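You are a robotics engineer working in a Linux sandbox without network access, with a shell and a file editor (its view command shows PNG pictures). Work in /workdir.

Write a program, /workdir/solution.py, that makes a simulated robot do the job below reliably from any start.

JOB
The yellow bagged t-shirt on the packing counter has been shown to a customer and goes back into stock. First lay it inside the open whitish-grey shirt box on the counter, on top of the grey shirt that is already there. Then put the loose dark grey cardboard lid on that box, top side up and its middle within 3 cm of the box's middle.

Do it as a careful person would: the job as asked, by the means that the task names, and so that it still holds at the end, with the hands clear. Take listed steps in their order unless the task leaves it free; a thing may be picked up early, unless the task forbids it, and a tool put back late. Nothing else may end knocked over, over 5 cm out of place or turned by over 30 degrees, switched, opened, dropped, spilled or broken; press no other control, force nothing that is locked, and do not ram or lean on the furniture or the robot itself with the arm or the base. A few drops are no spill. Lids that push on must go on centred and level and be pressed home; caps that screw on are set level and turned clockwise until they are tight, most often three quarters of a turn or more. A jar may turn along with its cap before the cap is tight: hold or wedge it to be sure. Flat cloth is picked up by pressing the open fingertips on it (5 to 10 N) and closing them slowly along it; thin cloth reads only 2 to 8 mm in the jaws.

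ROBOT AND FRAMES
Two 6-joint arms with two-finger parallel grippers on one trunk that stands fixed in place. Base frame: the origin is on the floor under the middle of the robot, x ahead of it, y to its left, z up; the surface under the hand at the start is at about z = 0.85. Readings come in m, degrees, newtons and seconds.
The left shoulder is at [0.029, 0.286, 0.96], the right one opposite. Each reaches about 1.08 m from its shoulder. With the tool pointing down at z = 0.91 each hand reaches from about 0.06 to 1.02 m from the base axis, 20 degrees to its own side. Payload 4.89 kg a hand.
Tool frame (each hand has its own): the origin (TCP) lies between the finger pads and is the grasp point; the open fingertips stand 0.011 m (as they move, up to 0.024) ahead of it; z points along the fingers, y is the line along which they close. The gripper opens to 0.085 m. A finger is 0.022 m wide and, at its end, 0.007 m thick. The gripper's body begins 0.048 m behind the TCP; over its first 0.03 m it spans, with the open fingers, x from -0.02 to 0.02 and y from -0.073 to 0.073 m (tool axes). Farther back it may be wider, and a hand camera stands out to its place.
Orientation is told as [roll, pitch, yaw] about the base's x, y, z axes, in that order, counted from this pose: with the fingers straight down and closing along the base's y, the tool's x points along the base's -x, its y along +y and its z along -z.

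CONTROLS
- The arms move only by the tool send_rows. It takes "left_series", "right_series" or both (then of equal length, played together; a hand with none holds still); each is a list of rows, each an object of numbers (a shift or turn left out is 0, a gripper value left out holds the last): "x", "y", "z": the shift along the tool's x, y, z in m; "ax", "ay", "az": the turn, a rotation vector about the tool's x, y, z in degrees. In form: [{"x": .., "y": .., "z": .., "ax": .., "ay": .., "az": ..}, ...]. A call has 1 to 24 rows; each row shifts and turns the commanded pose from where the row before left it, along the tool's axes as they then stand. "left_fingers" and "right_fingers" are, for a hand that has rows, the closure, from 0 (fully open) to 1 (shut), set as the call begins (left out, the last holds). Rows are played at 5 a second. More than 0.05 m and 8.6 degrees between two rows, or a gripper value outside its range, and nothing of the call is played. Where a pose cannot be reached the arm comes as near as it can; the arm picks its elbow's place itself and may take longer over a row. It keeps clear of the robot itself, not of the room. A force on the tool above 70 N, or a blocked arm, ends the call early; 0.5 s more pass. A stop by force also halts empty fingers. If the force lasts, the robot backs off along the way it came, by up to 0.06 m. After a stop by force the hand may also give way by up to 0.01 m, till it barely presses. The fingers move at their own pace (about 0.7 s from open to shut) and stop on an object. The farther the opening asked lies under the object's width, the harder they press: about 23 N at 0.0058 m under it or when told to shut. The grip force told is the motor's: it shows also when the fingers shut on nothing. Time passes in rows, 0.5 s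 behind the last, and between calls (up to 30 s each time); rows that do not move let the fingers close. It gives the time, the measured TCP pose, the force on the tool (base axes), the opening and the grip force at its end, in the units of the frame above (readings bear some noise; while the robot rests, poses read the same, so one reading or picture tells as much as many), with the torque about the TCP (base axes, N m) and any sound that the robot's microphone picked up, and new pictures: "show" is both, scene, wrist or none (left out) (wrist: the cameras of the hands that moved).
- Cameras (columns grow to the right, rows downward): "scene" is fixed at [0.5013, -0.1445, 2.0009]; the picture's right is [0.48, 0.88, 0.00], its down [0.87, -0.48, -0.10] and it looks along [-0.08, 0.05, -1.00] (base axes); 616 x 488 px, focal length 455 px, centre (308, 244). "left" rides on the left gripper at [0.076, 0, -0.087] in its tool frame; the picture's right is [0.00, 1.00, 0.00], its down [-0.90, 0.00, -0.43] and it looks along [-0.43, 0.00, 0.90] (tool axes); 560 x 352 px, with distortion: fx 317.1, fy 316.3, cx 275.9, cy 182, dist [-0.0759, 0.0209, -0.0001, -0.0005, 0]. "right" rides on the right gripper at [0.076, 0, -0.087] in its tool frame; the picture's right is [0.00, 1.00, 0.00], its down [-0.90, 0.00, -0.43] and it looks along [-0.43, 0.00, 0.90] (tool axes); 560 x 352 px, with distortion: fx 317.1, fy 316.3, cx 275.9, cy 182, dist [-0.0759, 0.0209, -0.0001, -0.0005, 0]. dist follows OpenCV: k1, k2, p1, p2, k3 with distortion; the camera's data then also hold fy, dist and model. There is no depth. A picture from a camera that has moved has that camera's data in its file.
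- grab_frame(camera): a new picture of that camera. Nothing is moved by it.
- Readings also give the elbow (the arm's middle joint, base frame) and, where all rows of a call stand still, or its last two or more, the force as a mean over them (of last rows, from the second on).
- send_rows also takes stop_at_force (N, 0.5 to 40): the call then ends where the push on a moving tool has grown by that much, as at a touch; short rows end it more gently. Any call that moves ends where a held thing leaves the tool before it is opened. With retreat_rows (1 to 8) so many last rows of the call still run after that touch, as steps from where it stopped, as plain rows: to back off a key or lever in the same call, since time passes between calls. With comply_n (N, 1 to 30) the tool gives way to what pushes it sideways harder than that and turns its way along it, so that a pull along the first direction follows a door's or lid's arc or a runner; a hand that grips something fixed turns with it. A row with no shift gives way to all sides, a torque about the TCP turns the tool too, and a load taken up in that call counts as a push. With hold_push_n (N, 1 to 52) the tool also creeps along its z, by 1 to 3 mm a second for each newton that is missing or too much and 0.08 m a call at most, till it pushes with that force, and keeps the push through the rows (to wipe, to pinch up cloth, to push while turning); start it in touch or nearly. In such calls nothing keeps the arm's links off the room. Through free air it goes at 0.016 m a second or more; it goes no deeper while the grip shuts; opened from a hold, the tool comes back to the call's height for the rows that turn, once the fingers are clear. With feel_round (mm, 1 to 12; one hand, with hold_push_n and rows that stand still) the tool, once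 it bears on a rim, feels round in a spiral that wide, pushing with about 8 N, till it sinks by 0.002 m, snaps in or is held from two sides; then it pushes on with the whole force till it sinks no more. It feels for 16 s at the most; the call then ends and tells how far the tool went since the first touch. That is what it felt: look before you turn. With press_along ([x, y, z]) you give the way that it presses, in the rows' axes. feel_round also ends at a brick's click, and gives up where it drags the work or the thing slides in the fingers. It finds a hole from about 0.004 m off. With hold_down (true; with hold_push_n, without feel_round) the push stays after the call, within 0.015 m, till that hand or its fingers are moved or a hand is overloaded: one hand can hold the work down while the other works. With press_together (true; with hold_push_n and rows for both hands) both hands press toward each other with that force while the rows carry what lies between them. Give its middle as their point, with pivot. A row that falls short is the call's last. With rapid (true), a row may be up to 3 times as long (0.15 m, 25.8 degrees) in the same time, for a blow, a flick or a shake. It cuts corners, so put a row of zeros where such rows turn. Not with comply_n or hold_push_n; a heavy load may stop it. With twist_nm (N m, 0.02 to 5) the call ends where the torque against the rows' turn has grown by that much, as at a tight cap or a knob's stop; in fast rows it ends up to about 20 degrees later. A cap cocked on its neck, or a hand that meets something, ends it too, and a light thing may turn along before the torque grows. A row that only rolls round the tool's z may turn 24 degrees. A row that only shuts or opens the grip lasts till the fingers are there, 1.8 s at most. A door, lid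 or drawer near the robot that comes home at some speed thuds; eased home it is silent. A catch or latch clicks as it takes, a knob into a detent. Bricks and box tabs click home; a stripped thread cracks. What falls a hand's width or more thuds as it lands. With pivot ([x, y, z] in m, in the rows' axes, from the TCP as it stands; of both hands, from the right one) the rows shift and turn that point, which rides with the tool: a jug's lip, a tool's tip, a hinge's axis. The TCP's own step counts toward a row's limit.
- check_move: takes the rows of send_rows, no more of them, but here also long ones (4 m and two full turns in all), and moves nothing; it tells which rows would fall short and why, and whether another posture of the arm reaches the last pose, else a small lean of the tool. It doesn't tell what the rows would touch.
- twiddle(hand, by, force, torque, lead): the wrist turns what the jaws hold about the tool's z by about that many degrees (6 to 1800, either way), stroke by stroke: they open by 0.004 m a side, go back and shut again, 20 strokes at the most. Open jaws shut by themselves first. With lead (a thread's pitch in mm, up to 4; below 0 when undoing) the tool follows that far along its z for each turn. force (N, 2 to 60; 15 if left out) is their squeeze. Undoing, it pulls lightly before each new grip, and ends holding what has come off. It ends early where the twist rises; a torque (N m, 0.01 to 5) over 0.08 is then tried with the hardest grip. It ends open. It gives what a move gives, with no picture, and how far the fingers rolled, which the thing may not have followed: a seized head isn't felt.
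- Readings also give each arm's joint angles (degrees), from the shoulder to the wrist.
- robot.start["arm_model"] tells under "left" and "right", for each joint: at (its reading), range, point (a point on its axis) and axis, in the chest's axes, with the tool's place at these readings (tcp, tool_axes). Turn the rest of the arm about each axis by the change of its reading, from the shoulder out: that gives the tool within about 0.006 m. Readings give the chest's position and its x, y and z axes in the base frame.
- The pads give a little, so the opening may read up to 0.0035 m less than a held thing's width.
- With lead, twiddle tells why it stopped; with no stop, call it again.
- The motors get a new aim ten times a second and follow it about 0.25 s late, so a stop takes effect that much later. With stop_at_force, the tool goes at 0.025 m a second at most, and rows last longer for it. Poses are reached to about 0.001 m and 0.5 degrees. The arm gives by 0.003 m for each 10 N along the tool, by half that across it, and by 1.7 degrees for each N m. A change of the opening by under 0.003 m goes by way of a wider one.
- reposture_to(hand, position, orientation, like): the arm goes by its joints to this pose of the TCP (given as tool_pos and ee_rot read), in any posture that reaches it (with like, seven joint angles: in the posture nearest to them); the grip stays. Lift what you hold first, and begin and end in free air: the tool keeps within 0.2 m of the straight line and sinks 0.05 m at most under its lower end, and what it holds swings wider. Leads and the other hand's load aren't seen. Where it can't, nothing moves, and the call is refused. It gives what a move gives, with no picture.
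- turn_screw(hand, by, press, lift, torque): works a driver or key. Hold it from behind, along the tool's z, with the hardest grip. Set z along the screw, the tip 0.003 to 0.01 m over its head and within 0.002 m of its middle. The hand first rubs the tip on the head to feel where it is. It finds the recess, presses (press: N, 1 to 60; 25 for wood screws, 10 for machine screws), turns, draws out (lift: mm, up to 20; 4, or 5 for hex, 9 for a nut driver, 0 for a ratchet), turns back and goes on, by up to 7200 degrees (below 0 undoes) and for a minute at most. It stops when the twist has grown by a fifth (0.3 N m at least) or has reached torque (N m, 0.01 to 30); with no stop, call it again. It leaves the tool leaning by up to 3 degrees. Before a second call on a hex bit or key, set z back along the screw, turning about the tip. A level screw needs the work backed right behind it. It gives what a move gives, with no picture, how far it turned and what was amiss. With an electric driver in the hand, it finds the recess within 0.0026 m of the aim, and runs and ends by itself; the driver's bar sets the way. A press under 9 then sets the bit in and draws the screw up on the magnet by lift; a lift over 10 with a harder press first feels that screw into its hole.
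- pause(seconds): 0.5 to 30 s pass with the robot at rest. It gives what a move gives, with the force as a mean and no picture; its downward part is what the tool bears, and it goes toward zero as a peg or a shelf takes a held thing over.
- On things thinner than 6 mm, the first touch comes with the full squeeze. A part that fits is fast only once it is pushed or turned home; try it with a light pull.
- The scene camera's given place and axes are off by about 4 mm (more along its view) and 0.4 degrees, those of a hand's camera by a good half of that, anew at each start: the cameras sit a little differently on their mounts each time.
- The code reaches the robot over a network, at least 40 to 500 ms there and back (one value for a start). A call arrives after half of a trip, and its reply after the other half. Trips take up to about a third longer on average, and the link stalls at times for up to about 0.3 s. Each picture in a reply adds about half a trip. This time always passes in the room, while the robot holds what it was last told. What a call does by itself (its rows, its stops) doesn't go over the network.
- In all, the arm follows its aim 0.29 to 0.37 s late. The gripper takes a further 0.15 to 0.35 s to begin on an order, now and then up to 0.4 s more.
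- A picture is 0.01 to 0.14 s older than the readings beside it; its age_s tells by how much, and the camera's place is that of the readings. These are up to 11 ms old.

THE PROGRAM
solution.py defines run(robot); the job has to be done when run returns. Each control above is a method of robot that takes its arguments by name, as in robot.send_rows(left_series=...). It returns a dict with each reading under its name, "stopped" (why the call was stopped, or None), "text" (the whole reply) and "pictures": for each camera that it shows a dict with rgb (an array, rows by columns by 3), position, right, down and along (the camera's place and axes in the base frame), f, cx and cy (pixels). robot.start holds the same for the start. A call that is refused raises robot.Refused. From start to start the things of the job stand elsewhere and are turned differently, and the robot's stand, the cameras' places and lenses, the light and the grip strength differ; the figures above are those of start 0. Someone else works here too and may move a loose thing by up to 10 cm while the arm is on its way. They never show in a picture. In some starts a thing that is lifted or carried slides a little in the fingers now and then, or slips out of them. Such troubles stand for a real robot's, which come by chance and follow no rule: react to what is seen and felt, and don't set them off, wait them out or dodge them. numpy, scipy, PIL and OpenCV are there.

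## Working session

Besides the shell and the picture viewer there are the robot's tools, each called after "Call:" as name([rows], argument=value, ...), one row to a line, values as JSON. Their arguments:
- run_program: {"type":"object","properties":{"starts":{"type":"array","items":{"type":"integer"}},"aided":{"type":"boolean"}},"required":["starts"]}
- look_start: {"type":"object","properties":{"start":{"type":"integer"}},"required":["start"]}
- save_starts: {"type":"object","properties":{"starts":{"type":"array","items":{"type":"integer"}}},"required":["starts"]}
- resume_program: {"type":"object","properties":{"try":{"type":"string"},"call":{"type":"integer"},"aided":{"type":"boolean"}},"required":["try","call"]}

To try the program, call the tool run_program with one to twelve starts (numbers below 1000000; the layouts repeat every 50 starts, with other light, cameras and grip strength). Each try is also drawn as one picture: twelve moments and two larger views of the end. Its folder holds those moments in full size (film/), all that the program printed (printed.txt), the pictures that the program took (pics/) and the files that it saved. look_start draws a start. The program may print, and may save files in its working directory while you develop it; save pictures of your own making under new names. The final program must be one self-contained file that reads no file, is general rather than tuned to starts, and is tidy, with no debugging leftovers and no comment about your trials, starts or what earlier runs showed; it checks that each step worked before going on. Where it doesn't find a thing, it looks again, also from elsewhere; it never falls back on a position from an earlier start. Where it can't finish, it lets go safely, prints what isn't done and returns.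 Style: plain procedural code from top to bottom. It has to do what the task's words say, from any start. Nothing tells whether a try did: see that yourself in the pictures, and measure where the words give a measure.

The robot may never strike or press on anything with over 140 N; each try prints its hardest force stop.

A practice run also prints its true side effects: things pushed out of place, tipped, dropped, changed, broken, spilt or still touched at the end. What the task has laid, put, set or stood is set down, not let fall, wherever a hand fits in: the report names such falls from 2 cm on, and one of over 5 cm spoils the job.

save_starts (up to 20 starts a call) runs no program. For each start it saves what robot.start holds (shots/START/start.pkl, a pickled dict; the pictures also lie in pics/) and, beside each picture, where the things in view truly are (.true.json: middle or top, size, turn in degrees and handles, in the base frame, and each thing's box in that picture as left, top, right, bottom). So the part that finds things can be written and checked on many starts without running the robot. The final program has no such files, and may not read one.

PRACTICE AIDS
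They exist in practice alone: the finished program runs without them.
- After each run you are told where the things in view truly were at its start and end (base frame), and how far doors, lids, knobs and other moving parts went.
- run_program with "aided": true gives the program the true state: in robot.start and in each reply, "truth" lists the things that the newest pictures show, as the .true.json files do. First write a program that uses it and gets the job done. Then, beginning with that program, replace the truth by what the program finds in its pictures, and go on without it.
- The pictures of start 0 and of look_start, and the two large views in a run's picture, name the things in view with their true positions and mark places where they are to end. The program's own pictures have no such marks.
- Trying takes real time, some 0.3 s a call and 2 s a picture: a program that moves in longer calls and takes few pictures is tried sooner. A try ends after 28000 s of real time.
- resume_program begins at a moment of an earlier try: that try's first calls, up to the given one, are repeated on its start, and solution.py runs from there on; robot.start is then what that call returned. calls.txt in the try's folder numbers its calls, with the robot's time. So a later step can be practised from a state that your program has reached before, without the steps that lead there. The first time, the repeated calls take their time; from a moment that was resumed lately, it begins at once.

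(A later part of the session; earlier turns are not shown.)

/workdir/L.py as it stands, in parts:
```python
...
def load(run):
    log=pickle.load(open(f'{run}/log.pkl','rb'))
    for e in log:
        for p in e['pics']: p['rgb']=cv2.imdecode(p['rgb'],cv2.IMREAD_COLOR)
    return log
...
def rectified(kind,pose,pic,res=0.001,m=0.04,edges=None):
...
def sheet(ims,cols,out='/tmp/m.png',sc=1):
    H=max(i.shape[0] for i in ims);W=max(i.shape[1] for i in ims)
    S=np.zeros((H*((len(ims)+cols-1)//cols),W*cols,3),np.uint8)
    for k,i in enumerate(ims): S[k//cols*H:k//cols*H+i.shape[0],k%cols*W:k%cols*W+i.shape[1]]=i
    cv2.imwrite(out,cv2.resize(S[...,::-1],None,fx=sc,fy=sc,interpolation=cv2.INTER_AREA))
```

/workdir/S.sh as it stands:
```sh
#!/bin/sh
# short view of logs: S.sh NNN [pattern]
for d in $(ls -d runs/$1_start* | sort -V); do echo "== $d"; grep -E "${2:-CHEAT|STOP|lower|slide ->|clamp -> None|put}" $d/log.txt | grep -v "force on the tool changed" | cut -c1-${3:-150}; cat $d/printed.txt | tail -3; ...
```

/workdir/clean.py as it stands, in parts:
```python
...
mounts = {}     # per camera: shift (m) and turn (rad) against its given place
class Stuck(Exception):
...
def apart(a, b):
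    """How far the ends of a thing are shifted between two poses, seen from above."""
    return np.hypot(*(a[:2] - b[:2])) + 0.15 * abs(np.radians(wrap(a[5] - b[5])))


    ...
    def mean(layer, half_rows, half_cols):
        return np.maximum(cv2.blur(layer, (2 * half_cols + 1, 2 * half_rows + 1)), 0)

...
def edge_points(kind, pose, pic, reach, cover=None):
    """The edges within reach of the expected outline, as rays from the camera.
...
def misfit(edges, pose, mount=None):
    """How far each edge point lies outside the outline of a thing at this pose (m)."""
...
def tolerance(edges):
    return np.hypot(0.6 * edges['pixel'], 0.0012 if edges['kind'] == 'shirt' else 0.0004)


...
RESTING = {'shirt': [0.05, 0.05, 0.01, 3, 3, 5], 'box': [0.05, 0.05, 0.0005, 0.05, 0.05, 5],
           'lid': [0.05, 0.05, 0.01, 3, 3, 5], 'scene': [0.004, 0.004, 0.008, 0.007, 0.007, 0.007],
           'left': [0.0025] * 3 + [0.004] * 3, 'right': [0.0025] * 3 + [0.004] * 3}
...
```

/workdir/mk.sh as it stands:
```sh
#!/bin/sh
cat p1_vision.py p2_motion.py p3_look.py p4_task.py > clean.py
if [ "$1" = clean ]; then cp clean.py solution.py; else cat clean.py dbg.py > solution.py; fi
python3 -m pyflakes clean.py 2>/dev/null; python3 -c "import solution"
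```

Call:
run_program(starts=[2,7,10,36,0,39,32,3], aided=true)

```text
start 2: the program ran to its end; ended at 412 s after 166 calls; force stops 0; side effects: none; picture: runs/018_start2/film.png
truly, at the start (base frame, m): bagged t-shirt middle [0.432, 0.356, 0.863], turned -4.0 degrees; dark-lidded Brindleshaw shirt box top [0.537, 0.052, 0.853], turned -86.0 degrees; dark-lidded Brindleshaw shirt box lid middle [0.53, -0.27, 0.908], turned 90.0 degrees; dark-lidded Brindleshaw shirt box middle [0.537, 0.052, 0.892], turned -86.0 degrees; lid middle [0.85, 0.25, 1.06], turned -90.0 degrees; water bottle middle [0.85, 0.25, 0.956], turned -90.0 degrees; bagged t-shirt middle [0.537, 0.052, 0.867], turned -86.0 degrees; tumbler middle [0.85, 0.37, 0.896], turned -90.0 degrees; ink pad middle [0.76, -0.17, 0.858], turned -90.0 degrees; pen pot middle [0.86, 0.51, 0.899], turned -90.0 degrees; iron plug middle [0.935, 0.59, 1.05], turned -90.0 degrees; cash box key middle [0.706, -0.409, 0.886], turned to 0.0 degrees (shut 0.0, open 90.0); iron cord middle [0.874, 0.624, 0.901]; cash box lid middle [0.791, -0.41, 0.913], turned to -0.0 degrees (shut 0.0, open 105.0); handkerchief middle [0.529, 0.732, 0.863]; tabletop ironing board middle [0.53, 0.73, 0.856], turned 90.0 degrees
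truly, at the end (base frame, m): dark-lidded Brindleshaw shirt box lid middle [0.534, 0.052, 0.92], turned 94.0 degrees; dark-lidded Brindleshaw shirt box middle [0.536, 0.052, 0.892], turned -86.0 degrees; shop scale tare button middle [0.506, -0.81, 0.914], slid to -0.0 (shut 0.0, open 0.002)
truly, parts that move: cash box key turns from 0 (shut) to 90 (open) degrees: 0 at the start, 0 to 0 on the way, 0 at the end; cash box lid turns from 0 (shut) to 105 (open) degrees: -0 at the start, -0 to -0 on the way, -0 at the end; top packing counter drawer slides from 0 (shut) to 488 (open) mm: 0 at the start, 0 to 0 on the way, 0 at the end; shop scale tare button slides from 0 (shut) to 2 (open) mm: -0 at the start, -0 to -0 on the way, -0 at the end
Done: the shirt is in the box and the lid is on.

start 7: the program ran to its end; ended at 277 s after 137 calls; force stops 0; side effects: none; picture: runs/018_start7/film.png
truly, at the start (base frame, m): bagged t-shirt middle [0.613, 0.308, 0.863], turned -175.0 degrees; dark-lidded Brindleshaw shirt box top [0.468, -0.052, 0.853], turned 90.0 degrees; dark-lidded Brindleshaw shirt box lid middle [0.53, -0.32, 0.908], turned 90.0 degrees; dark-lidded Brindleshaw shirt box middle [0.468, -0.052, 0.892], turned 90.0 degrees; lid middle [0.85, 0.2, 1.06], turned -90.0 degrees; bagged t-shirt middle [0.468, -0.052, 0.867], turned 90.0 degrees; water bottle middle [0.85, 0.2, 0.956], turned -90.0 degrees; ink pad middle [0.739, -0.22, 0.858], turned -90.0 degrees; cash box key middle [0.706, -0.459, 0.886], turned to 0.0 degrees (shut 0.0, open 90.0); cash box lid middle [0.791, -0.46, 0.913], turned to -0.0 degrees (shut 0.0, open 105.0); tumbler middle [0.85, 0.32, 0.896], turned -90.0 degrees
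truly, at the end (base frame, m): dark-lidded Brindleshaw shirt box lid middle [0.467, -0.052, 0.92], turned 90.0 degrees; dark-lidded Brindleshaw shirt box middle [0.468, -0.052, 0.892], turned 90.0 degrees; shop scale tare button middle [0.506, -0.86, 0.914], slid to -0.0 (shut 0.0, open 0.002); handkerchief middle [0.529, 0.682, 0.863]
truly, parts that move: cash box key turns from 0 (shut) to 90 (open) degrees: 0 at the start, 0 to 0 on the way, 0 at the end; cash box lid turns from 0 (shut) to 105 (open) degrees: -0 at the start, -0 to -0 on the way, -0 at the end; top packing counter drawer slides from 0 (shut) to 488 (open) mm: 0 at the start, 0 to 0 on the way, 0 at the end; shop scale tare button slides from 0 (shut) to 2 (open) mm: -0 at the start, -0 to -0 on the way, -0 at the end
Done: the shirt is in the box and the lid is on.

start 10: the program ran to its end; ended at 401 s after 170 calls; force stops 0; side effects: none; picture: runs/018_start10/film.png
truly, at the start (base frame, m): bagged t-shirt middle [0.654, 0.299, 0.863], turned -5.0 degrees; dark-lidded Brindleshaw shirt box top [0.523, -0.02, 0.853], turned 79.0 degrees; dark-lidded Brindleshaw shirt box lid middle [0.53, -0.32, 0.908], turned 90.0 degrees; dark-lidded Brindleshaw shirt box middle [0.523, -0.02, 0.892], turned 79.0 degrees; black-marked Brivenn t-shirt carton middle [0.53, -0.32, 0.886], turned 90.0 degrees; bagged t-shirt middle [0.523, -0.02, 0.867], turned 79.0 degrees; cash box key middle [0.706, -0.459, 0.886], turned to 0.0 degrees (shut 0.0, open 90.0); lid middle [0.85, 0.2, 1.06], turned -90.0 degrees; cash box lid middle [0.791, -0.46, 0.913], turned to -0.0 degrees (shut 0.0, open 105.0)
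truly, at the end (base frame, m): dark-lidded Brindleshaw shirt box lid middle [0.525, -0.023, 0.92], turned 79.0 degrees; dark-lidded Brindleshaw shirt box middle [0.523, -0.022, 0.892], turned 79.0 degrees; shop scale tare button middle [0.507, -0.86, 0.914], slid to -0.0 (shut 0.0, open 0.002); handkerchief middle [0.529, 0.682, 0.863]; tabletop ironing board middle [0.53, 0.68, 0.856], turned 90.0 degrees
truly, parts that move: cash box key turns from 0 (shut) to 90 (open) degrees: 0 at the start, 0 to 0 on the way, 0 at the end; cash box lid turns from 0 (shut) to 105 (open) degrees: -0 at the start, -0 to -0 on the way, -0 at the end; top packing counter drawer slides from 0 (shut) to 488 (open) mm: 0 at the start, 0 to 0 on the way, 0 at the end; shop scale tare button slides from 0 (shut) to 2 (open) mm: -0 at the start, -0 to -0 on the way, -0 at the end
Done: the shirt is in the box and the lid is on.

start 36: the program ran to its end; ended at 459 s after 185 calls; force stops 0; side effects: none; picture: runs/018_start36/film.png
truly, at the start (base frame, m): bagged t-shirt middle [0.423, 0.333, 0.863], turned -176.0 degrees; dark-lidded Brindleshaw shirt box top [0.617, 0.014, 0.853], turned -96.0 degrees; dark-lidded Brindleshaw shirt box lid middle [0.53, -0.32, 0.908], turned 90.0 degrees; dark-lidded Brindleshaw shirt box middle [0.617, 0.014, 0.892], turned -96.0 degrees; black-marked Brivenn t-shirt carton middle [0.53, -0.32, 0.886], turned 90.0 degrees; lid middle [0.85, 0.2, 1.06], turned -90.0 degrees; ink pad middle [0.774, -0.22, 0.858], turned -90.0 degrees; bagged t-shirt middle [0.617, 0.014, 0.867], turned -96.0 degrees; cash box key middle [0.706, -0.459, 0.886], turned to 0.0 degrees (shut 0.0, open 90.0); cash box lid middle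 [0.791, -0.46, 0.913], turned to -0.0 degrees (shut 0.0, open 105.0); water bottle middle [0.85, 0.2, 0.956], turned -90.0 degrees
truly, at the end (base frame, m): dark-lidded Brindleshaw shirt box lid middle [0.617, 0.011, 0.92], turned 83.0 degrees; dark-lidded Brindleshaw shirt box middle [0.617, 0.013, 0.892], turned -96.0 degrees; shop scale tare button middle [0.506, -0.86, 0.914], slid to -0.0 (shut 0.0, open 0.002); handkerchief middle [0.529, 0.682, 0.863]; tabletop ironing board middle [0.53, 0.68, 0.856], turned 90.0 degrees
truly, parts that move: cash box key turns from 0 (shut) to 90 (open) degrees: 0 at the start, 0 to 0 on the way, 0 at the end; cash box lid turns from 0 (shut) to 105 (open) degrees: -0 at the start, -0 to -0 on the way, -0 at the end; top packing counter drawer slides from 0 (shut) to 488 (open) mm: 0 at the start, 0 to 0 on the way, 0 at the end; shop scale tare button slides from 0 (shut) to 2 (open) mm: -0 at the start, -0 to -0 on the way, -0 at the end
Done: the shirt is in the box and the lid is on.

start 0: the program ran to its end; ended at 442 s after 179 calls; force stops 0; side effects: none; picture: runs/018_start0/film.png
truly, at the start (base frame, m): bagged t-shirt middle [0.451, 0.286, 0.863], turned 89.0 degrees; dark-lidded Brindleshaw shirt box top [0.442, -0.024, 0.853], turned -2.0 degrees; dark-lidded Brindleshaw shirt box lid middle [0.53, -0.37, 0.908], turned 90.0 degrees; dark-lidded Brindleshaw shirt box middle [0.442, -0.024, 0.892], turned -2.0 degrees; lid middle [0.85, 0.15, 1.06], turned -90.0 degrees; bagged t-shirt middle [0.442, -0.024, 0.867], turned -2.0 degrees; water bottle middle [0.85, 0.15, 0.956], turned -90.0 degrees; cash box key middle [0.706, -0.509, 0.886], turned to 0.0 degrees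 (shut 0.0, open 90.0); cash box lid middle [0.791, -0.51, 0.913], turned to -0.0 degrees (shut 0.0, open 105.0); tumbler middle [0.85, 0.27, 0.896], turned -90.0 degrees; ink pad middle [0.81, -0.215, 0.858], turned -90.0 degrees
truly, at the end (base frame, m): dark-lidded Brindleshaw shirt box lid middle [0.444, -0.022, 0.92], turned 177.0 degrees; dark-lidded Brindleshaw shirt box middle [0.442, -0.023, 0.892], turned -2.0 degrees; handkerchief middle [0.529, 0.632, 0.863]; tabletop ironing board middle [0.53, 0.63, 0.856], turned 90.0 degrees
truly, parts that move: cash box key turns from 0 (shut) to 90 (open) degrees: 0 at the start, 0 to 0 on the way, 0 at the end; cash box lid turns from 0 (shut) to 105 (open) degrees: -0 at the start, -0 to -0 on the way, -0 at the end; shop scale tare button slides from 0 (shut) to 2 (open) mm: -0 at the start, -0 to -0 on the way, -0 at the end
Done: the shirt is in the box and the lid is on.

start 39: the program ran to its end; ended at 436 s after 178 calls; force stops 0; side effects: none; picture: runs/018_start39/film.png
truly, at the start (base frame, m): bagged t-shirt middle [0.674, 0.363, 0.863], turned 92.0 degrees; dark-lidded Brindleshaw shirt box top [0.53, 0.012, 0.853], turned 23.0 degrees; dark-lidded Brindleshaw shirt box lid middle [0.58, -0.32, 0.908], turned 90.0 degrees; dark-lidded Brindleshaw shirt box middle [0.53, 0.012, 0.892], turned 23.0 degrees; black-marked Brivenn t-shirt carton middle [0.58, -0.32, 0.886], turned 90.0 degrees; cash box key middle [0.756, -0.459, 0.886], turned to 0.0 degrees (shut 0.0, open 90.0); bagged t-shirt middle [0.53, 0.012, 0.867], turned 23.0 degrees; lid middle [0.9, 0.2, 1.06], turned -90.0 degrees; cash box lid middle [0.841, -0.46, 0.913], turned to -0.0 degrees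 (shut 0.0, open 105.0); ink pad middle [0.86, -0.164, 0.858], turned -90.0 degrees; cash box middle [0.84, -0.46, 0.88], turned 90.0 degrees
truly, at the end (base frame, m): dark-lidded Brindleshaw shirt box lid middle [0.528, 0.008, 0.92], turned 24.0 degrees; dark-lidded Brindleshaw shirt box middle [0.528, 0.011, 0.892], turned 24.0 degrees
truly, parts that move: cash box key turns from 0 (shut) to 90 (open) degrees: 0 at the start, 0 to 0 on the way, 0 at the end; cash box lid turns from 0 (shut) to 105 (open) degrees: -0 at the start, -0 to -0 on the way, -0 at the end; top packing counter drawer slides from 0 (shut) to 488 (open) mm: 0 at the start, 0 to 0 on the way, 0 at the end
Done: the shirt is in the box and the lid is on.

start 32: the program ran to its end; ended at 354 s after 163 calls; force stops 0; side effects: none; picture: runs/018_start32/film.png
truly, at the start (base frame, m): bagged t-shirt middle [0.647, 0.19, 0.863], turned 91.0 degrees; dark-lidded Brindleshaw shirt box top [0.618, -0.119, 0.853], turned 90.0 degrees; dark-lidded Brindleshaw shirt box lid middle [0.58, -0.37, 0.908], turned 90.0 degrees; dark-lidded Brindleshaw shirt box middle [0.618, -0.119, 0.892], turned 90.0 degrees; black-marked Brivenn t-shirt carton middle [0.58, -0.37, 0.886], turned 90.0 degrees; bagged t-shirt middle [0.618, -0.119, 0.867], turned 90.0 degrees
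truly, at the end (base frame, m): dark-lidded Brindleshaw shirt box lid middle [0.616, -0.122, 0.92], turned 90.0 degrees; dark-lidded Brindleshaw shirt box middle [0.618, -0.122, 0.892], turned 90.0 degrees
truly, parts that move: cash box key turns from 0 (shut) to 90 (open) degrees: 0 at the start, 0 to 0 on the way, 0 at the end; cash box lid turns from 0 (shut) to 105 (open) degrees: -0 at the start, -0 to -0 on the way, -0 at the end; top packing counter drawer slides from 0 (shut) to 488 (open) mm: 0 at the start, 0 to 0 on the way, 0 at the end
Done: the shirt is in the box and the lid is on.

start 3: the program ran to its end; ended at 677 s after 256 calls; force stops 0; side effects: none; picture: runs/018_start3/film.png
truly, at the start (base frame, m): bagged t-shirt middle [0.541, 0.28, 0.863], turned 90.0 degrees; dark-lidded Brindleshaw shirt box top [0.659, 0.008, 0.853], turned 75.0 degrees; dark-lidded Brindleshaw shirt box lid middle [0.58, -0.37, 0.908], turned 90.0 degrees; dark-lidded Brindleshaw shirt box middle [0.659, 0.008, 0.892], turned 75.0 degrees; bagged t-shirt middle [0.659, 0.008, 0.867], turned 75.0 degrees; lid middle [0.9, 0.15, 1.06], turned -90.0 degrees; ink pad middle [0.831, -0.27, 0.858], turned -90.0 degrees
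truly, at the end (base frame, m): dark-lidded Brindleshaw shirt box lid middle [0.655, 0.006, 0.92], turned 75.0 degrees; dark-lidded Brindleshaw shirt box middle [0.657, 0.007, 0.892], turned 75.0 degrees
truly, parts that move: cash box key turns from 0 (shut) to 90 (open) degrees: 0 at the start, 0 to 0 on the way, 0 at the end; cash box lid turns from 0 (shut) to 105 (open) degrees: -0 at the start, -0 to -0 on the way, -0 at the end
Done: the shirt is in the box and the lid is on.
```

```bash
cd /workdir && ./S.sh 018 "CHEAT|STOP|lower|slide ->|clamp -> None|plan_grip" 130
```

```text
== runs/018_start0
  48.9 CHEAT local box[5.2 -10.4 0.5 | 0.0 0.0 0.5 tilt0]
  48.9 plan_grip -> 0.4525 0.3059 0.8747 0.0 0.0 -0.8 skew 0 F -0.5 0.5 half 0.5425
  83.8 slide -> None F -2.3 8.2 half 0.5169
 134.6 CHEAT local box[4.1 -10.6 0.5 | 0.0 0.0 -1.0 tilt0]
 134.6 plan_grip -> 0.4411 0.3087 0.8638 0.0 0.0 -1.4 skew 0 F 0.1 0.9 half 0.5393
 152.0 clamp -> None F 0.2 1.4 half 0.0960
 208.8 CHEAT local box[4.1 -10.6 0.5 | 0.0 0.0 -1.0 tilt0]
 208.8 plan_grip -> 0.4531 0.3065 0.8743 0.0 0.0 -0.4 skew 0 F -0.1 0.8 half 0.5395
 281.8 lower -> 0.9131467416687009 F 14.1 -0.7 half 0.0879
 338.4 CHEAT local box[4.1 -10.6 0.5 | 0.0 0.0 -1.0 tilt0]
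 338.4 plan_grip -> 0.5302 -0.3681 0.9265 0.0 0.0 -0.1 skew 0 F -0.5 0.4 half 0.5404
 409.7 lower -> 0.9363714132738734 F 14.0 7.4 half 0.1172
Done: the shirt is in the box and the lid is on.
== runs/018_start2
  51.4 plan_grip -> 0.4901 0.3527 0.8740 0.0 0.0 -94.3 skew -12.0 F -0.4 0.3 half 0.4891
  98.6 slide -> None F -1.6 8.6 half 0.5393
 105.7 CHEAT global box[-42.2 271.6 0.5 | 0.0 0.0 86.0 tilt0]
 152.2 plan_grip -> 0.4904 0.3526 0.8719 0.0 0.0 -94.9 skew -12.0 F 0.5 -0.1 half 0.4931
 245.8 lower -> 0.9131657172407525 F 13.4 -0.8 half 0.0876
 305.9 plan_grip -> 0.5311 -0.2694 0.9269 0.0 0.0 0.1 skew 0 F -0.4 -1.8 half 0.4919
 378.6 lower -> 0.9377413382199437 F 16.6 5.4 half 0.1170
Done: the shirt is in the box and the lid is on.
== runs/018_start3
  48.5 plan_grip -> 0.5607 0.3083 0.8731 0.0 0.0 0.1 skew 0 F 0.2 0.0 half 0.5491
  79.2 CHEAT moved
  79.2 slide -> None F -0.7 1.5 half 0.5109
 131.6 plan_grip -> 0.6060 0.2894 0.8716 0.0 0.0 -0.1 skew 0 F -0.2 0.2 half 0.5455
 200.5 lower -> 0.9130313803859584 F 16.3 -2.1 half 0.0879
 260.4 plan_grip -> 0.5827 -0.3701 0.9295 0.0 0.0 0.3 skew 0 F 0.5 -0.9 half 0.5478
 283.7 clamp -> None F 1.3 0.8 half 0.1254
 346.9 plan_grip -> 0.5828 -0.3704 0.9300 0.0 0.0 0.2 skew 0 F -0.6 -0.2 half 0.5455
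 364.2 clamp -> None F 0.2 -0.7 half 0.1249
 426.6 plan_grip -> 0.5826 -0.3703 0.9296 0.0 0.0 0.2 skew 0 F 0.2 -0.7 half 0.5450
 444.0 clamp -> None F 0.4 1.7 half 0.1265
 507.2 plan_grip -> 0.5829 -0.3702 0.9295 0.0 0.0 0.3 skew 0 F -0.5 -0.2 half 0.5457
 524.2 clamp -> None F 0.0 0.3 half 0.1246
 555.3 STOP fell short {'left': '0.3308 0.6204 1.2493 0.0 0.3 0.0', 'right': '0.3285 -0.6561 1.2596 -0.6 0.3 0.0'} []
 586.4 plan_grip -> 0.5828 -0.3701 0.9295 0.0 0.0 0.2 skew 0 F 0.3 0.3 half 0.5452
 645.6 lower -> 0.9354667107761369 F 13.3 6.2 half 0.1171
Done: the shirt is in the box and the lid is on.
== runs/018_start7
   3.8 CHEAT global box[40.0 -12.0 0.5 | 0.0 0.0 0.0 tilt0]
  47.0 plan_grip -> 0.6130 0.3086 0.8724 0.0 0.0 -84.4 skew -12.0 F 0.1 -0.3 half 0.5153
 128.1 lower -> 0.9130840319115741 F 14.3 -1.7 half 0.0876
 179.5 plan_grip -> 0.5301 -0.3186 0.9293 0.0 0.0 0.4 skew 0 F -0.2 0.1 half 0.5199
 247.2 lower -> 0.9362939424510832 F 15.2 2.5 half 0.1172
Done: the shirt is in the box and the lid is on.
== runs/018_start10
  49.7 plan_grip -> 0.6542 0.2978 0.8717 0.0 0.0 -95.5 skew -12.0 F 0.5 0.2 half 0.5221
 100.5 STOP stopped in row 3 (right hand): the held thing left the tool; {'left': '0.7146 0.2963 1.0069 -10.2 -12.2 -95.6', 'right
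 160.8 plan_grip -> 0.6443 0.3022 0.8717 0.0 0.0 -95.1 skew -12.0 F -0.7 -0.6 half 0.5161
 240.4 lower -> 0.9130857269570843 F 16.6 -1.9 half 0.0878
 297.7 plan_grip -> 0.5289 -0.3187 0.9271 0.0 0.0 0.2 skew 0 F -0.5 -1.2 half 0.5180
 363.6 STOP stopped in row 1 (right hand): the held thing left the tool; {'left': '0.5408 0.0674 0.9551 -10.2 -0.2 -10.3', 'right'
 368.4 lower -> 0.9365841522844265 F 12.7 5.8 half 0.1172
 369.8 STOP stopped in row 4 (right hand): the held thing left the tool; {'left': '0.5397 0.0670 0.9505 -9.9 0.0 -10.2', 'right': 
Done: the shirt is in the box and the lid is on.
== runs/018_start32
  47.1 plan_grip -> 0.6480 0.1893 0.8751 0.0 0.0 1.0 skew 0 F 0.2 0.0 half 0.5468
 122.7 lower -> 0.9129341578887463 F 12.9 -2.3 half 0.0877
 177.5 plan_grip -> 0.5798 -0.3871 0.9272 0.0 0.0 -0.0 skew 0 F -0.2 1.2 half 0.5446
 204.2 slide -> None F -3.6 9.4 half 0.5405
 224.6 CHEAT local lid[3.0 6.0 9.0 | 0.0 0.0 1.5 tilt0]
 261.5 CHEAT local lid[3.0 6.0 9.0 | 0.0 0.0 1.5 tilt0]
 261.5 plan_grip -> 0.5824 -0.3826 0.9254 0.0 0.0 0.1 skew 0 F 0.4 -1.2 half 0.5506
 322.7 lower -> 0.9363328086306683 F 14.3 9.8 half 0.1171
Done: the shirt is in the box and the lid is on.
== runs/018_start36
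  48.9 plan_grip -> 0.4825 0.3319 0.8715 0.0 0.0 -85.9 skew -12.0 F 0.1 -0.1 half 0.5180
  94.9 slide -> None F -1.3 5.3 half 0.5312
 146.8 plan_grip -> 0.4833 0.3318 0.8708 0.0 0.0 -85.8 skew -12.0 F 0.3 -0.1 half 0.5157
 223.5 lower -> 0.9131163109395507 F 16.1 -1.2 half 0.0877
 280.6 plan_grip -> 0.5304 -0.3214 0.9295 0.0 0.0 0.4 skew 0 F -0.5 0.0 half 0.5165
 303.1 clamp -> None F 0.2 4.5 half 0.1261
 363.6 plan_grip -> 0.5303 -0.3213 0.9295 0.0 0.0 0.4 skew 0 F 0.2 0.3 half 0.5163
 427.3 lower -> 0.9364701693577516 F 15.8 7.6 half 0.1172
Done: the shirt is in the box and the lid is on.
== runs/018_start39
  49.1 CHEAT local box[4.3 5.1 0.5 | 0.0 0.0 1.0 tilt0]
  49.1 plan_grip -> 0.6440 0.3222 0.8738 0.0 0.0 2.3 skew 0 F -0.3 -1.3 half 0.5213
  77.3 CHEAT moved
  77.3 slide -> None F 0.3 0.0 half 0.5667
 131.4 plan_grip -> 0.6067 0.3332 0.8736 0.0 0.0 2.2 skew 0 F 0.1 -0.5 half 0.5214
 156.8 slide -> None F -0.6 7.3 half 0.5449
 206.9 plan_grip -> 0.6073 0.3336 0.8739 0.0 0.0 3.0 skew 0 F -0.1 0.0 half 0.5202
 281.6 lower -> 0.9129330023588298 F 13.2 -0.2 half 0.0877
 338.6 plan_grip -> 0.5796 -0.3196 0.9279 0.0 0.0 0.5 skew 0 F 0.5 -0.4 half 0.5198
 403.4 lower -> 0.9374828703177406 F 16.1 6.9 half 0.1169
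Done: the shirt is in the box and the lid is on.
```

```bash
cd /workdir && awk '$1>60 && $1<115' runs/018_start10/log.txt | cut -c1-230; echo; awk '$1>185 && $1<215' runs/018_start10/log.txt | cut -c1-200; echo;  awk '$1>355 && $1<372' runs/018_start10/log.txt | cut -c1-200; grep -n -B1 -A2 "left the tool" runs/018_start10/calls.txt | cut -c1-300 | head -20
```

```text
  77.3     . 0.6545 0.2970 0.9621 0.3 -0.0 -94.8 F 0.1 -0.1 half 0.0971 dz 1.1 [1.4 0.2 0.3] [-0.5 -1.7 -1. ]
  82.3     . 0.6537 0.2975 0.8663 -0.2 0.0 -94.6 F -0.0 1.5 half 0.0984 dz -0.7 [0. 0. 0.] [0. 0. 0.]
  82.3 STOP stopped in row 3 (left hand): the force on the tool changed  {'left': '0.7265 0.2971 0.8897 -11.3 -11.8 -95.5', 'right': '0.5812 0.2980 0.8902 10.9 11.8 -95.4'} []
  83.5     . 0.6543 0.2979 0.8696 -0.3 0.2 -95.7 F 0.0 0.3 half 0.0967 dz -1.1 [ 0.4 -0.3 -0.5] [-0.3  0.5  0.7]
  84.5     . 0.6537 0.2980 0.8702 -0.0 0.2 -95.7 F -0.0 0.8 half 0.0962 dz -0.0 [-0.4 -0.3  0.2] [-0.6  0.8  1.2]
  85.7     . 0.6546 0.2982 0.8695 0.2 0.2 -95.9 F -0.4 -0.7 half 0.0955 dz 0.8 [-0.7 -0.5  0.3] [0.8 1.5 0.6]
  86.8     . 0.6539 0.2980 0.8697 0.2 0.2 -95.5 F 0.2 0.1 half 0.0953 dz 0.8 [-2.  -0.1  0.7] [1.  1.2 0.5]
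  87.8     . 0.6538 0.2975 0.8691 -0.2 0.2 -95.9 F 0.2 0.6 half 0.0960 dz -0.5 [-2.3 -1.1 -0.1] [0.7 1.5 0.4]
  87.8 track shirt[-1.2 -0.3 -0.4 | 0.0 0.0 -0.5 tilt0]
  87.8   fit shirt[-1.6 -0.8 -0.4 | -0.0 0.5 -0.6 tilt0][30  0 17 25]
  91.1     . 0.6535 0.2976 0.8687 -0.4 0.2 -96.1 F -1.0 -0.6 half 0.0922 dz -1.2 [-2.5 -1.4 -0.9] [0.3 2.  0.3]
  92.6     . 0.6540 0.2980 0.8682 -0.3 0.2 -96.0 F 0.5 -0.6 half 0.0881 dz -0.8 [-2.1 -0.9 -1.3] [ 0.8  2.3 -0.3]
  94.1     . 0.6529 0.2987 0.8687 0.4 0.1 -96.2 F 9.4 -0.6 half 0.0878 dz 1.1 [-0.3 -0.7  0.1] [-3.   3.5 -0.7]
  96.6     . 0.6528 0.2993 0.8694 0.9 0.1 -96.3 F 15.9 -1.4 half 0.0877 dz 2.7 [ 1.6 -0.5  1.5] [-5.9  4.6 -1. ]
  96.6 clamp -> 0.0013 0.0000 0.0062 -0.0 -0.0 0.8 F 15.9 -1.4 half 0.0877
  98.8     . 0.6525 0.2985 0.9837 0.1 0.0 -96.5 F 19.0 -2.4 half 0.0878 dz 0.3 [ 1.4 -1.6  0.3] [-6.1  4.2 -2.2]
 100.5     . 0.6531 0.2985 0.9838 -0.1 -0.1 -96.4 F 3.0 -1.9 half 0.0882 dz -0.3 [0. 0. 0.] [0. 0. 0.]
 100.5 STOP stopped in row 3 (right hand): the held thing left the tool; {'left': '0.7146 0.2963 1.0069 -10.2 -12.2 -95.6', 'right': '0.5914 0.3008 1.0067 9.3 11.9 -95.7'} []
 102.5     . 0.6552 0.2973 0.9836 -1.1 -0.0 -94.8 F -0.1 0.8 half 0.0827 dz -3.2 [-0.9  0.2 -0.9] [ 2.2 -0.1 -0.2]
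 102.5 look_at_box -> None F -0.1 0.8 half 0.0827
 103.8     . 0.6550 0.2972 0.9837 -1.1 -0.0 -95.0 F -0.1 0.8 half 0.0837 dz -3.3 [-1.1 -0.2 -0.8] [ 2.   0.1 -0.1]
 106.5     . 0.6556 0.2972 1.0329 -0.8 -0.0 -88.5 F 0.5 -0.2 half 0.0943 dz -2.6 [-0.9  0.4  0.9] [ 1.5 -0.5  0.6]
 106.5 let_go -> None F 0.5 -0.2 half 0.0943
 106.5 put -> None F 0.5 -0.2 half 0.0943

 186.5     . 0.6428 0.3022 0.8665 -0.3 0.0 -95.2 F 0.7 1.0 half 0.0962 dz -1.0 [0. 0. 0.] [0. 0. 0.]
 186.5 STOP stopped in row 3 (left hand): the force on the tool changed  {'left': '0.7132 0.3006 0.8898 -11.4 -11.9 -94.8', 'right': '0.5724 0.3037 0.8906 10.9 11.9 -95.1'} []
 187.6     . 0.6448 0.3019 0.8694 -0.2 -0.1 -95.0 F -0.0 0.5 half 0.0961 dz -0.7 [ 0.4  0.1 -0.6] [ 0.6 -0.5  0.1]
 187.6 track shirt[-1.8 -0.5 -0.3 | 0.0 0.0 -0.1 tilt0]
 187.6   fit shirt[-1.9 -1.1 -0.7 | -0.0 1.0 -0.2 tilt0][30  0 17 25]
 190.9     . 0.6457 0.3018 0.8696 0.2 0.0 -95.3 F 0.3 -0.2 half 0.0921 dz 0.7 [ 1.3 -0.4  0.4] [ 1.3 -0.1 -0.2]
 192.4     . 0.6462 0.3017 0.8686 0.4 0.0 -94.7 F 0.6 -0.6 half 0.0882 dz 1.1 [ 1.9  0.3 -0.4] [ 1.9 -1.1 -1.4]
 194.2     . 0.6454 0.3023 0.8691 0.7 0.0 -94.9 F 9.9 -2.0 half 0.0877 dz 2.2 [3.7 0.4 0.6] [-1.8  0.1 -1.6]
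 195.7     . 0.6453 0.3034 0.8693 1.1 0.0 -94.9 F 15.5 -0.4 half 0.0877 dz 3.4 [5.8 1.2 1.2] [-4.   1.4 -2.1]
 195.7 clamp -> 0.0013 -0.0000 0.0064 -0.0 -0.0 -0.2 F 15.5 -0.4 half 0.0877
 198.0     . 0.6445 0.3022 0.9839 -0.5 -0.1 -94.6 F 16.3 -0.8 half 0.0876 dz -1.7 [ 4.7  0.4 -0.5] [-5.1 -0.3 -2. ]
 200.3     . 0.5205 0.3034 0.9988 -0.0 0.2 -95.5 F 17.5 -1.2 half 0.0877 dz -0.1 [ 5.2 -0.4 -1.1] [-4.5  0.5 -2.7]
 205.7     . 0.4136 0.0730 0.9994 -0.3 -0.1 -10.2 F 15.6 -2.0 half 0.0879 dz -0.9 [ 1.3  6.3 -1.8] [ 0.8 -4.2 -2.5]
 206.8     . 0.4122 0.0718 1.0194 0.4 0.0 -10.5 F 18.5 -0.9 half 0.0877 dz 1.2 [ 0.6  5.3 -0.3] [ 0.6 -4.3 -2.4]
 208.1     . 0.4125 0.0712 1.0191 0.1 0.0 -10.7 F 13.5 -2.5 half 0.0878 dz 0.3 [ 0.8  3.3 -1. ] [ 1.  -3.6 -2.2]
 209.4     . 0.4125 0.0712 1.0191 0.1 0.0 -10.7 F 13.6 -2.6 half 0.0878 dz 0.3 [ 0.8  3.3 -1. ] [ 1.  -3.6 -2.2]
 209.4 track shirt[2.7 0.5 -1.4 | 0.1 0.0 0.1 tilt0]
 209.4   fit shirt[-0.7 -1.0 -0.5 | 0.2 1.3 0.4 tilt0][30 30 19 12]
 209.4 track box[0.4 -0.2 0.5 | 0.0 0.0 0.1 tilt0]
 209.4   fit box[1.3 -0.0 0.5 | 0.0 -0.0 -0.4 tilt0][25  4 14 29]
 209.4 look_at_box ->  F 13.6 -2.6 half 0.0878
 213.1     . 0.4124 0.0717 1.0188 0.2 0.0 -10.7 F 12.3 -2.3 half 0.0877 dz 0.5 [ 0.8  3.9 -1.2] [ 0.8 -3.1 -2.7]

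 355.7     . 0.5225 -0.0228 0.9499 -0.1 -0.1 -11.1 F 14.0 -0.1 half 0.1171 dz -0.4 [-1.4  5.2 -2.3] [-2.4 -6.  -2.1]
 356.8     . 0.5224 -0.0224 0.9462 -0.1 0.1 -11.4 F 13.6 -0.9 half 0.1173 dz -0.3 [-0.7  5.5 -2.8] [-3.3 -5.9 -2.6]
 357.9     . 0.5230 -0.0220 0.9429 0.1 -0.1 -10.9 F 13.5 -0.6 half 0.1172 dz 0.6 [-0.8  5.9 -3.1] [-2.3 -5.5 -3.7]
 359.0     . 0.5226 -0.0225 0.9409 -0.2 -0.1 -11.0 F 13.0 -0.4 half 0.1169 dz -0.7 [-1.1  5.5 -3.5] [-2.7 -5.9 -3. ]
 361.0     . 0.5226 -0.0220 0.9377 0.4 -0.2 -10.9 F 15.9 -0.2 half 0.1171 dz 1.7 [-1.2  6.  -2.4] [-2.9 -5.8 -4. ]
 362.1     . 0.5227 -0.0224 0.9346 0.1 0.0 -11.3 F 14.7 0.9 half 0.1169 dz 0.5 [-0.3  5.3 -2.7] [-3.5 -5.8 -3.9]
 363.6     . 0.5232 -0.0219 0.9317 -0.2 -0.2 -11.0 F 3.3 1.5 half 0.1176 dz -0.7 [0. 0. 0.] [0. 0. 0.]
 363.6 STOP stopped in row 1 (right hand): the held thing left the tool; {'left': '0.5408 0.0674 0.9551 -10.2 -0.2 -10.3', 'right': '0.5057 -0.1110 0.9555 9.5 -0.3 -10.9'} []
 365.1     . 0.5233 -0.0217 0.9323 -0.3 -0.2 -11.0 F 12.7 -0.1 half 0.1173 dz -1.2 [0.8 3.1 0.3] [-0.5 -2.9  0.7]
 366.2     . 0.5227 -0.0225 0.9314 0.2 0.0 -11.2 F 12.5 -0.3 half 0.1172 dz 0.8 [1.1 2.9 0.4] [-0.6 -3.   0.2]
 367.3     . 0.5233 -0.0230 0.9289 0.2 -0.2 -11.0 F 12.1 0.2 half 0.1171 dz 0.6 [1.3 2.2 0.7] [ 0.3 -3.6  0.3]
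 368.4     . 0.5229 -0.0225 0.9269 -0.0 -0.2 -10.7 F 12.7 5.8 half 0.1172 dz -0.0 [0.7 2.5 1.7] [ 0.6 -3.6  1.7]
 368.4 lower -> 0.9365841522844265 F 12.7 5.8 half 0.1172
 368.4 set_in -> True F 12.7 5.8 half 0.1172
 369.8     . 0.5222 -0.0224 0.9270 -0.1 -0.1 -10.9 F 1.2 -0.2 half 0.1176 dz -0.2 [0. 0. 0.] [0. 0. 0.]
 369.8 STOP stopped in row 4 (right hand): the held thing left the tool; {'left': '0.5397 0.0670 0.9505 -9.9 0.0 -10.2', 'right': '0.5050 -0.1122 0.9506 9.8 -0.2 -11.0'} []
 371.7     . 0.5227 -0.0222 0.9263 -0.1 -0.2 -10.6 F -1.9 7.1 half 0.1241 dz -0.5 [-0.5 -1.1  1.1] [1.3 0.6 1.5]
```

View /workdir/runs/018_start10/film.png

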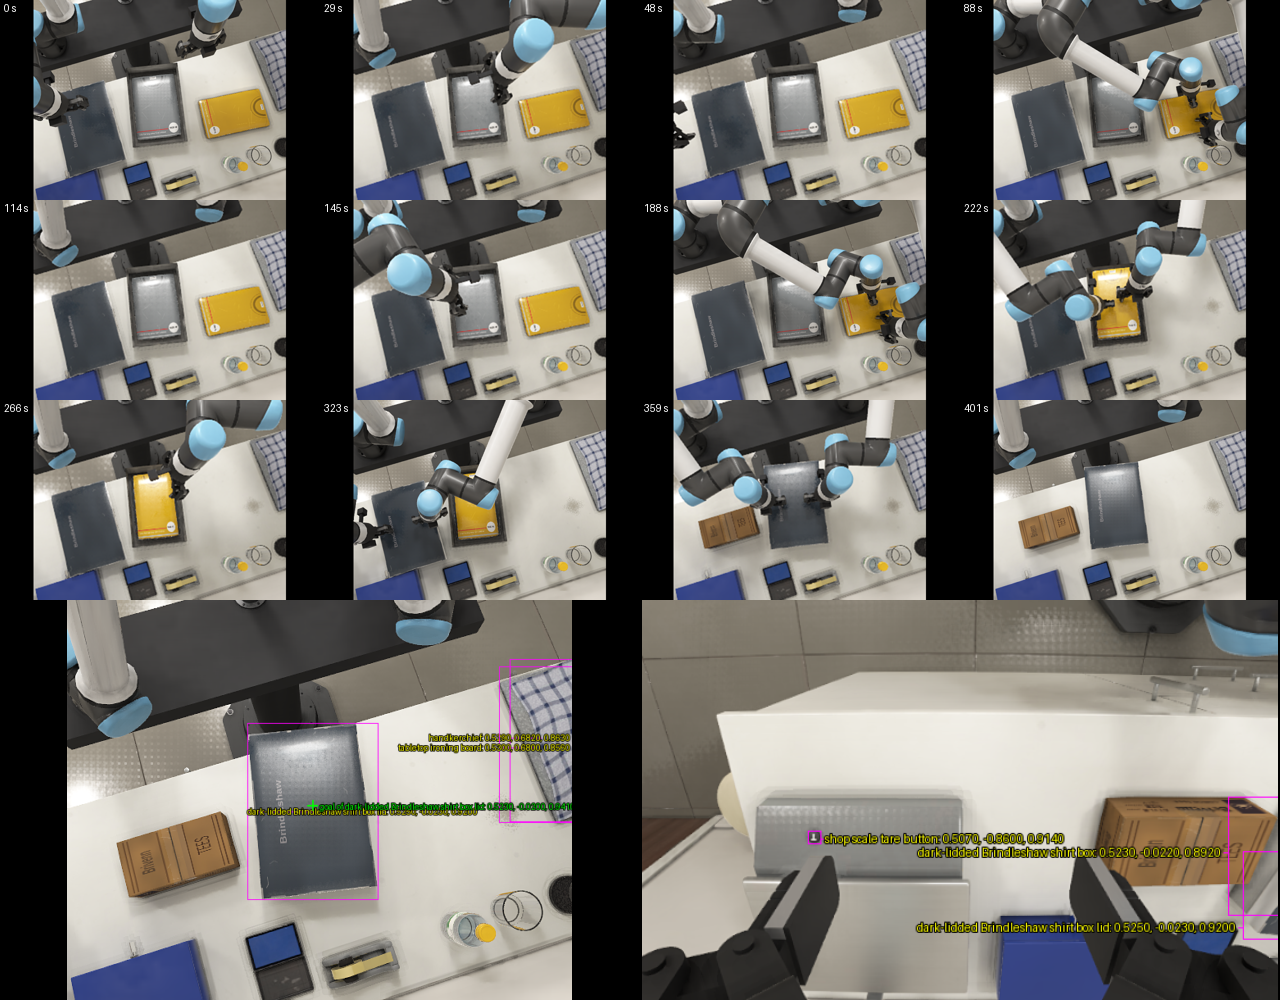

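```bash
cd /workdir && cat > /tmp/a.py <<'EOF'
import sys;sys.path.insert(0,'/workdir')
from L import *
ims=[]
for run in ['runs/018_start3','runs/018_start2','runs/018_start0']:
    e=load(run)[0];mounts.update(e['mounts'])
    for k,idx in (('lid',(5,6)),):
        for i in idx:
            p=e['pics'][i];t=p['T'][k]
            ims.append(rectified(k,t,p,res=0.0006,m=0.015,edges=edge_points(k,t,p,0.005)))
sheet(ims,2)
print(e['pics'][0]['truth'][:2])
EOF
python3 /tmp/a.py
```

```text
[{'name': 'bagged t-shirt', 'centre': [0.451, 0.286, 0.863], 'size': [0.177, 0.288, 0.026], 'yaw': 89.0, 'tilt': 0, 'foot_top_z': [0.85, 0.876]}, {'name': 'dark-lidded Brindleshaw shirt box', 'top': [0.442, -0.024, 0.853], 'size': [0.213, 0.327], 'yaw': -2.0}]
```

View /tmp/m.png

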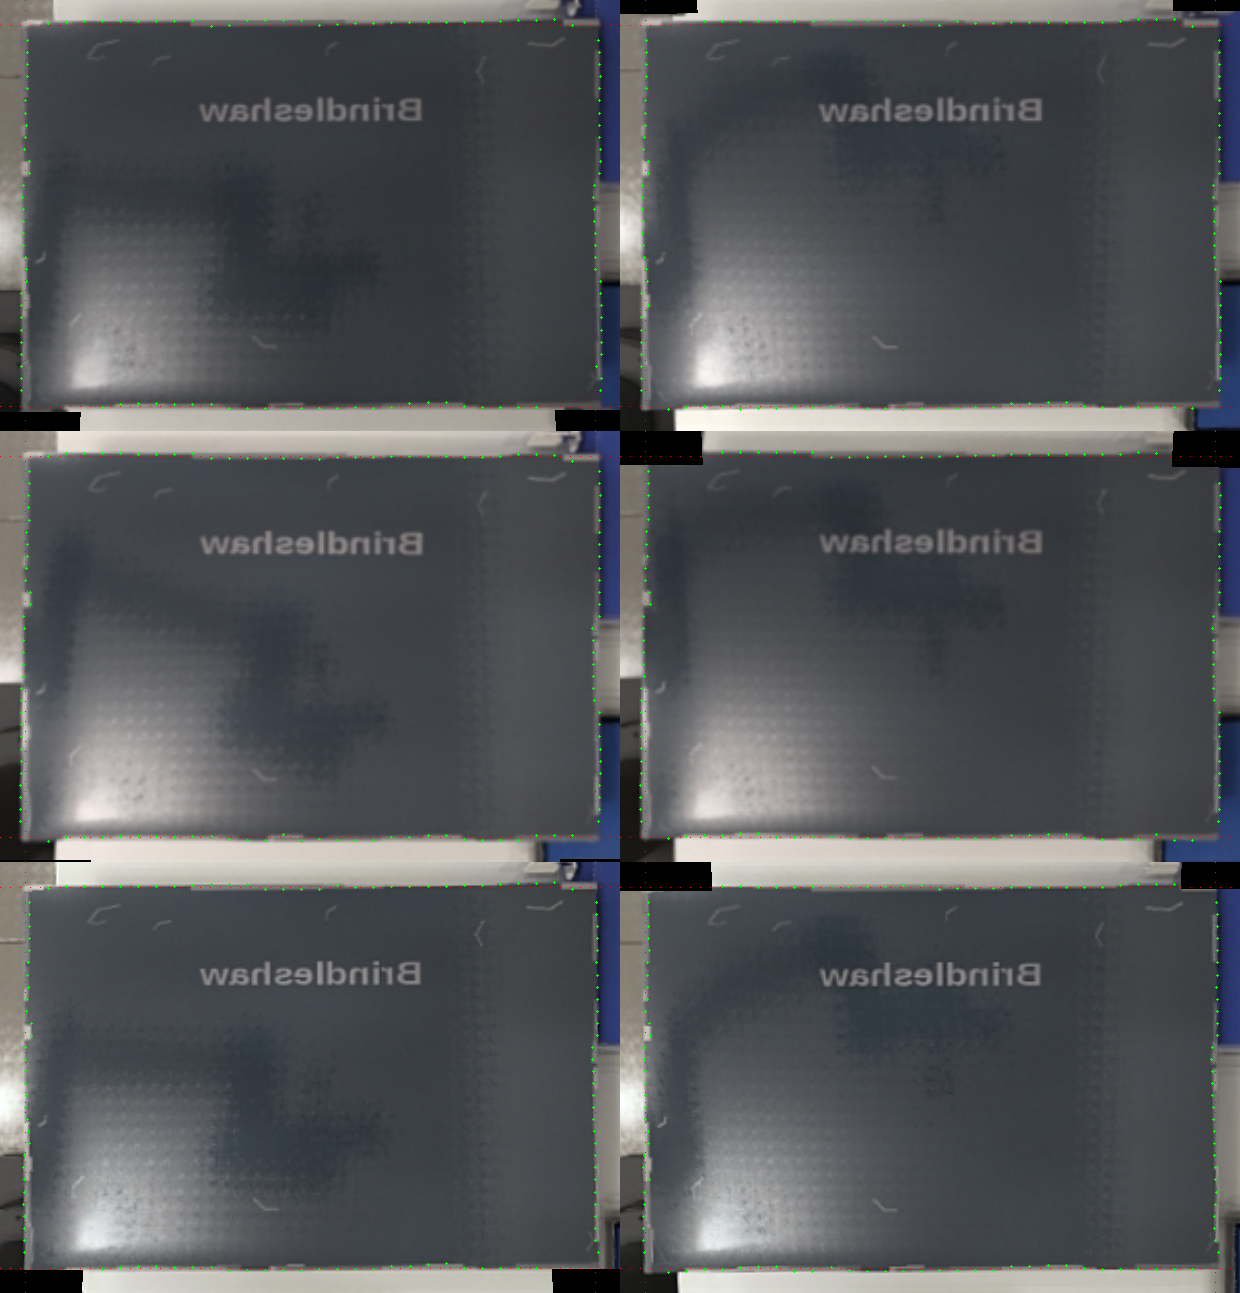

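```bash
cd /workdir && cat > cal2.py <<'EOF'
from L import *
runs=sorted(glob.glob('runs/018_*')+glob.glob('runs/015_*'))
data=[]
for r,run in enumerate(runs):
    log=load(run);mounts.update(log[0]['mounts']);E=[];seen=set()
    for e in log:
        if e['what']=='survey':
            kinds=e['kinds']
            for i,p in enumerate(e['pics']):
                for j,k in enumerate(kinds):
                    if len(e['pics'])!=1+2*len(kinds) or not(i==0 or (i-1)//2==j): continue
                    t=e['pics'][1+2*j]['T'][k]
                    key=(k,i==0,i%2,tuple(np.round(t,3)))
                    if key in seen: continue
                    seen.add(key)
                    E.append((edge_points(k,t,p,0.005),t,k+('_in' if k=='shirt' and t[2]>.89 else '_on' if k=='lid' and t[2]>.93 else '')+('/scene' if i==0 else '/wrist')))
        elif e['kind']!='box' and e['pose'][2]<0.93 and len(e['pics'])==3:
            k=e['kind'];t=e['pics'][0]['T'][k]
            if apart(t,e['pose'])<0.01:
                for p in e['pics'][1:]: E.append((edge_points(k,t,p,0.005),t,k+'/close'))
    data.append((E,dict(log[0]['mounts'])))
cls=sorted({c for E,_ in data for _,_,c in E});bias={c:np.zeros(2) for c in cls}
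names=['scene','left','right'];sp=np.array([RESTING[n] for n in names])
for it in range(6):
    R={c:[[],[],[],[]] for c in cls}
    for E,m in data:
        def res(x):
            M=dict(zip(names,x.reshape(3,6)*sp))
            return np.concatenate([x]+[(misfit(e,t,M[e['pic']['name']])-bias[c][e['side']//2])/tolerance(e)*0.5 for e,t,c in E])
        x=least_squares(res,(np.array([m[n] for n in names])/sp).ravel(),loss='soft_l1',max_nfev=6).x
        m.update(zip(names,x.reshape(3,6)*sp))
        for e,t,c in E:
            r=misfit(e,t,m[e['pic']['name']])
            for s in range(4): R[c][s]+=list(r[e['side']==s])
    for c in cls: bias[c]=np.array([np.median(R[c][2*a]+R[c][2*a+1]) if R[c][2*a]+R[c][2*a+1] else 0 for a in (0,1)])
for c in cls: print(f'{c:16s}',np.round(bias[c]*1000,1),[ (len(v),round(np.median(v)*1000,1),round(1.48*np.median(np.abs(v-np.median(v)))*1000,1)) if v else None for v in R[c]])
print(np.round(np.mean([[m[n] for n in names] for _,m in data],0)*1000,1));print(np.round(np.std([[m[n] for n in names] for _,m in data],0)*1000,1))
pickle.dump({run:m for run,(_,m) in zip(runs,data)},open('/tmp/mounts.pkl','wb'))
EOF
time python3 cal2.py 2>&1 | sed 's/np.float64//g'
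```

```text
box/scene        [1.  0.6] [(740, (1.1), (1.0)), (746, (0.9), (0.6)), (748, (0.5), (0.5)), (738, (0.6), (0.9))]
box/wrist        [-0.2  0.4] [(1351, (-0.4), (1.5)), (1312, (-0.1), (0.6)), (1419, (0.4), (0.6)), (1444, (0.4), (0.5))]
lid/close        [0.  2.3] [None, None, (174, (2.3), (0.4)), (171, (2.2), (0.7))]
lid/scene        [0.9 0.8] [(540, (1.4), (2.3)), (539, (0.6), (1.7)), (540, (0.9), (1.4)), (536, (0.8), (0.6))]
lid/wrist        [0.9 1.2] [(1077, (1.3), (1.8)), (1080, (0.6), (1.9)), (1010, (1.2), (1.5)), (1005, (1.2), (1.2))]
lid_on/scene     [1.7 1.6] [(420, (1.1), (1.2)), (418, (2.5), (1.1)), (420, (1.6), (1.2)), (415, (1.5), (1.3))]
lid_on/wrist     [1.1 1.3] [(714, (0.8), (1.4)), (713, (1.3), (1.1)), (788, (1.4), (1.4)), (793, (1.3), (1.2))]
shirt/close      [ 0.  -0.9] [None, None, (285, (-1.0), (0.6)), (293, (-0.7), (1.2))]
shirt/scene      [0.8 0.1] [(894, (1.1), (1.1)), (886, (0.5), (1.1)), (900, (-0.1), (0.8)), (876, (0.3), (1.2))]
shirt/wrist      [-0.9 -1. ] [(1774, (-0.8), (1.3)), (1744, (-0.9), (1.1)), (1799, (-0.9), (0.9)), (1800, (-1.1), (1.1))]
shirt_in/scene   [2.2 1.6] [(457, (2.2), (1.0)), (449, (2.2), (1.3)), (521, (1.6), (1.1)), (536, (1.6), (1.6))]
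shirt_in/wrist   [0.9 0.2] [(997, (1.1), (1.2)), (886, (0.7), (1.0)), (957, (0.1), (0.6)), (1067, (0.4), (0.7))]
[[-2.3  7.5  1.2  4.2  3.2 -0.6]
 [ 0.1  0.2  2.   2.2  1.9  2. ]
 [ 0.6 -0.  -1.4  0.  -0.3  3.8]]
[[4.1 8.1 6.7 7.4 6.6 2.1]
 [1.  2.6 2.7 4.3 3.4 2.3]
 [1.5 1.6 3.2 2.3 2.6 2.4]]
real	0m57.522s
user	1m28.542s
sys	0m0.611s
```

```bash
cd /workdir && sed -i "s/^OUTLINE = .*/OUTLINE = {'shirt': (0.1418, 0.0855, -0.008), 'box': (0.1675, 0.111, 0.0), 'lid': (0.172, 0.1155, 0.0)}/" p1_vision.py && ./mk.sh && cat > /tmp/a.py <<'EOF'
import sys;sys.path.insert(0,'/workdir')
from L import *
ims=[]
for run in ['runs/018_start0','runs/018_start39','runs/018_start7','runs/018_start2']:
    e=load(run)[0];mounts.update(e['mounts'])
    for k,idx in (('box',(0,3,4)),):
        for i in idx:
            p=e['pics'][i];t=p['T'][k]
            ims.append(rectified(k,t,p,res=0.001,m=0.04,edges=edge_points(k,t,p,0.005)))
sheet(ims,3)
EOF
python3 /tmp/a.py
```

```text
(no output)
```

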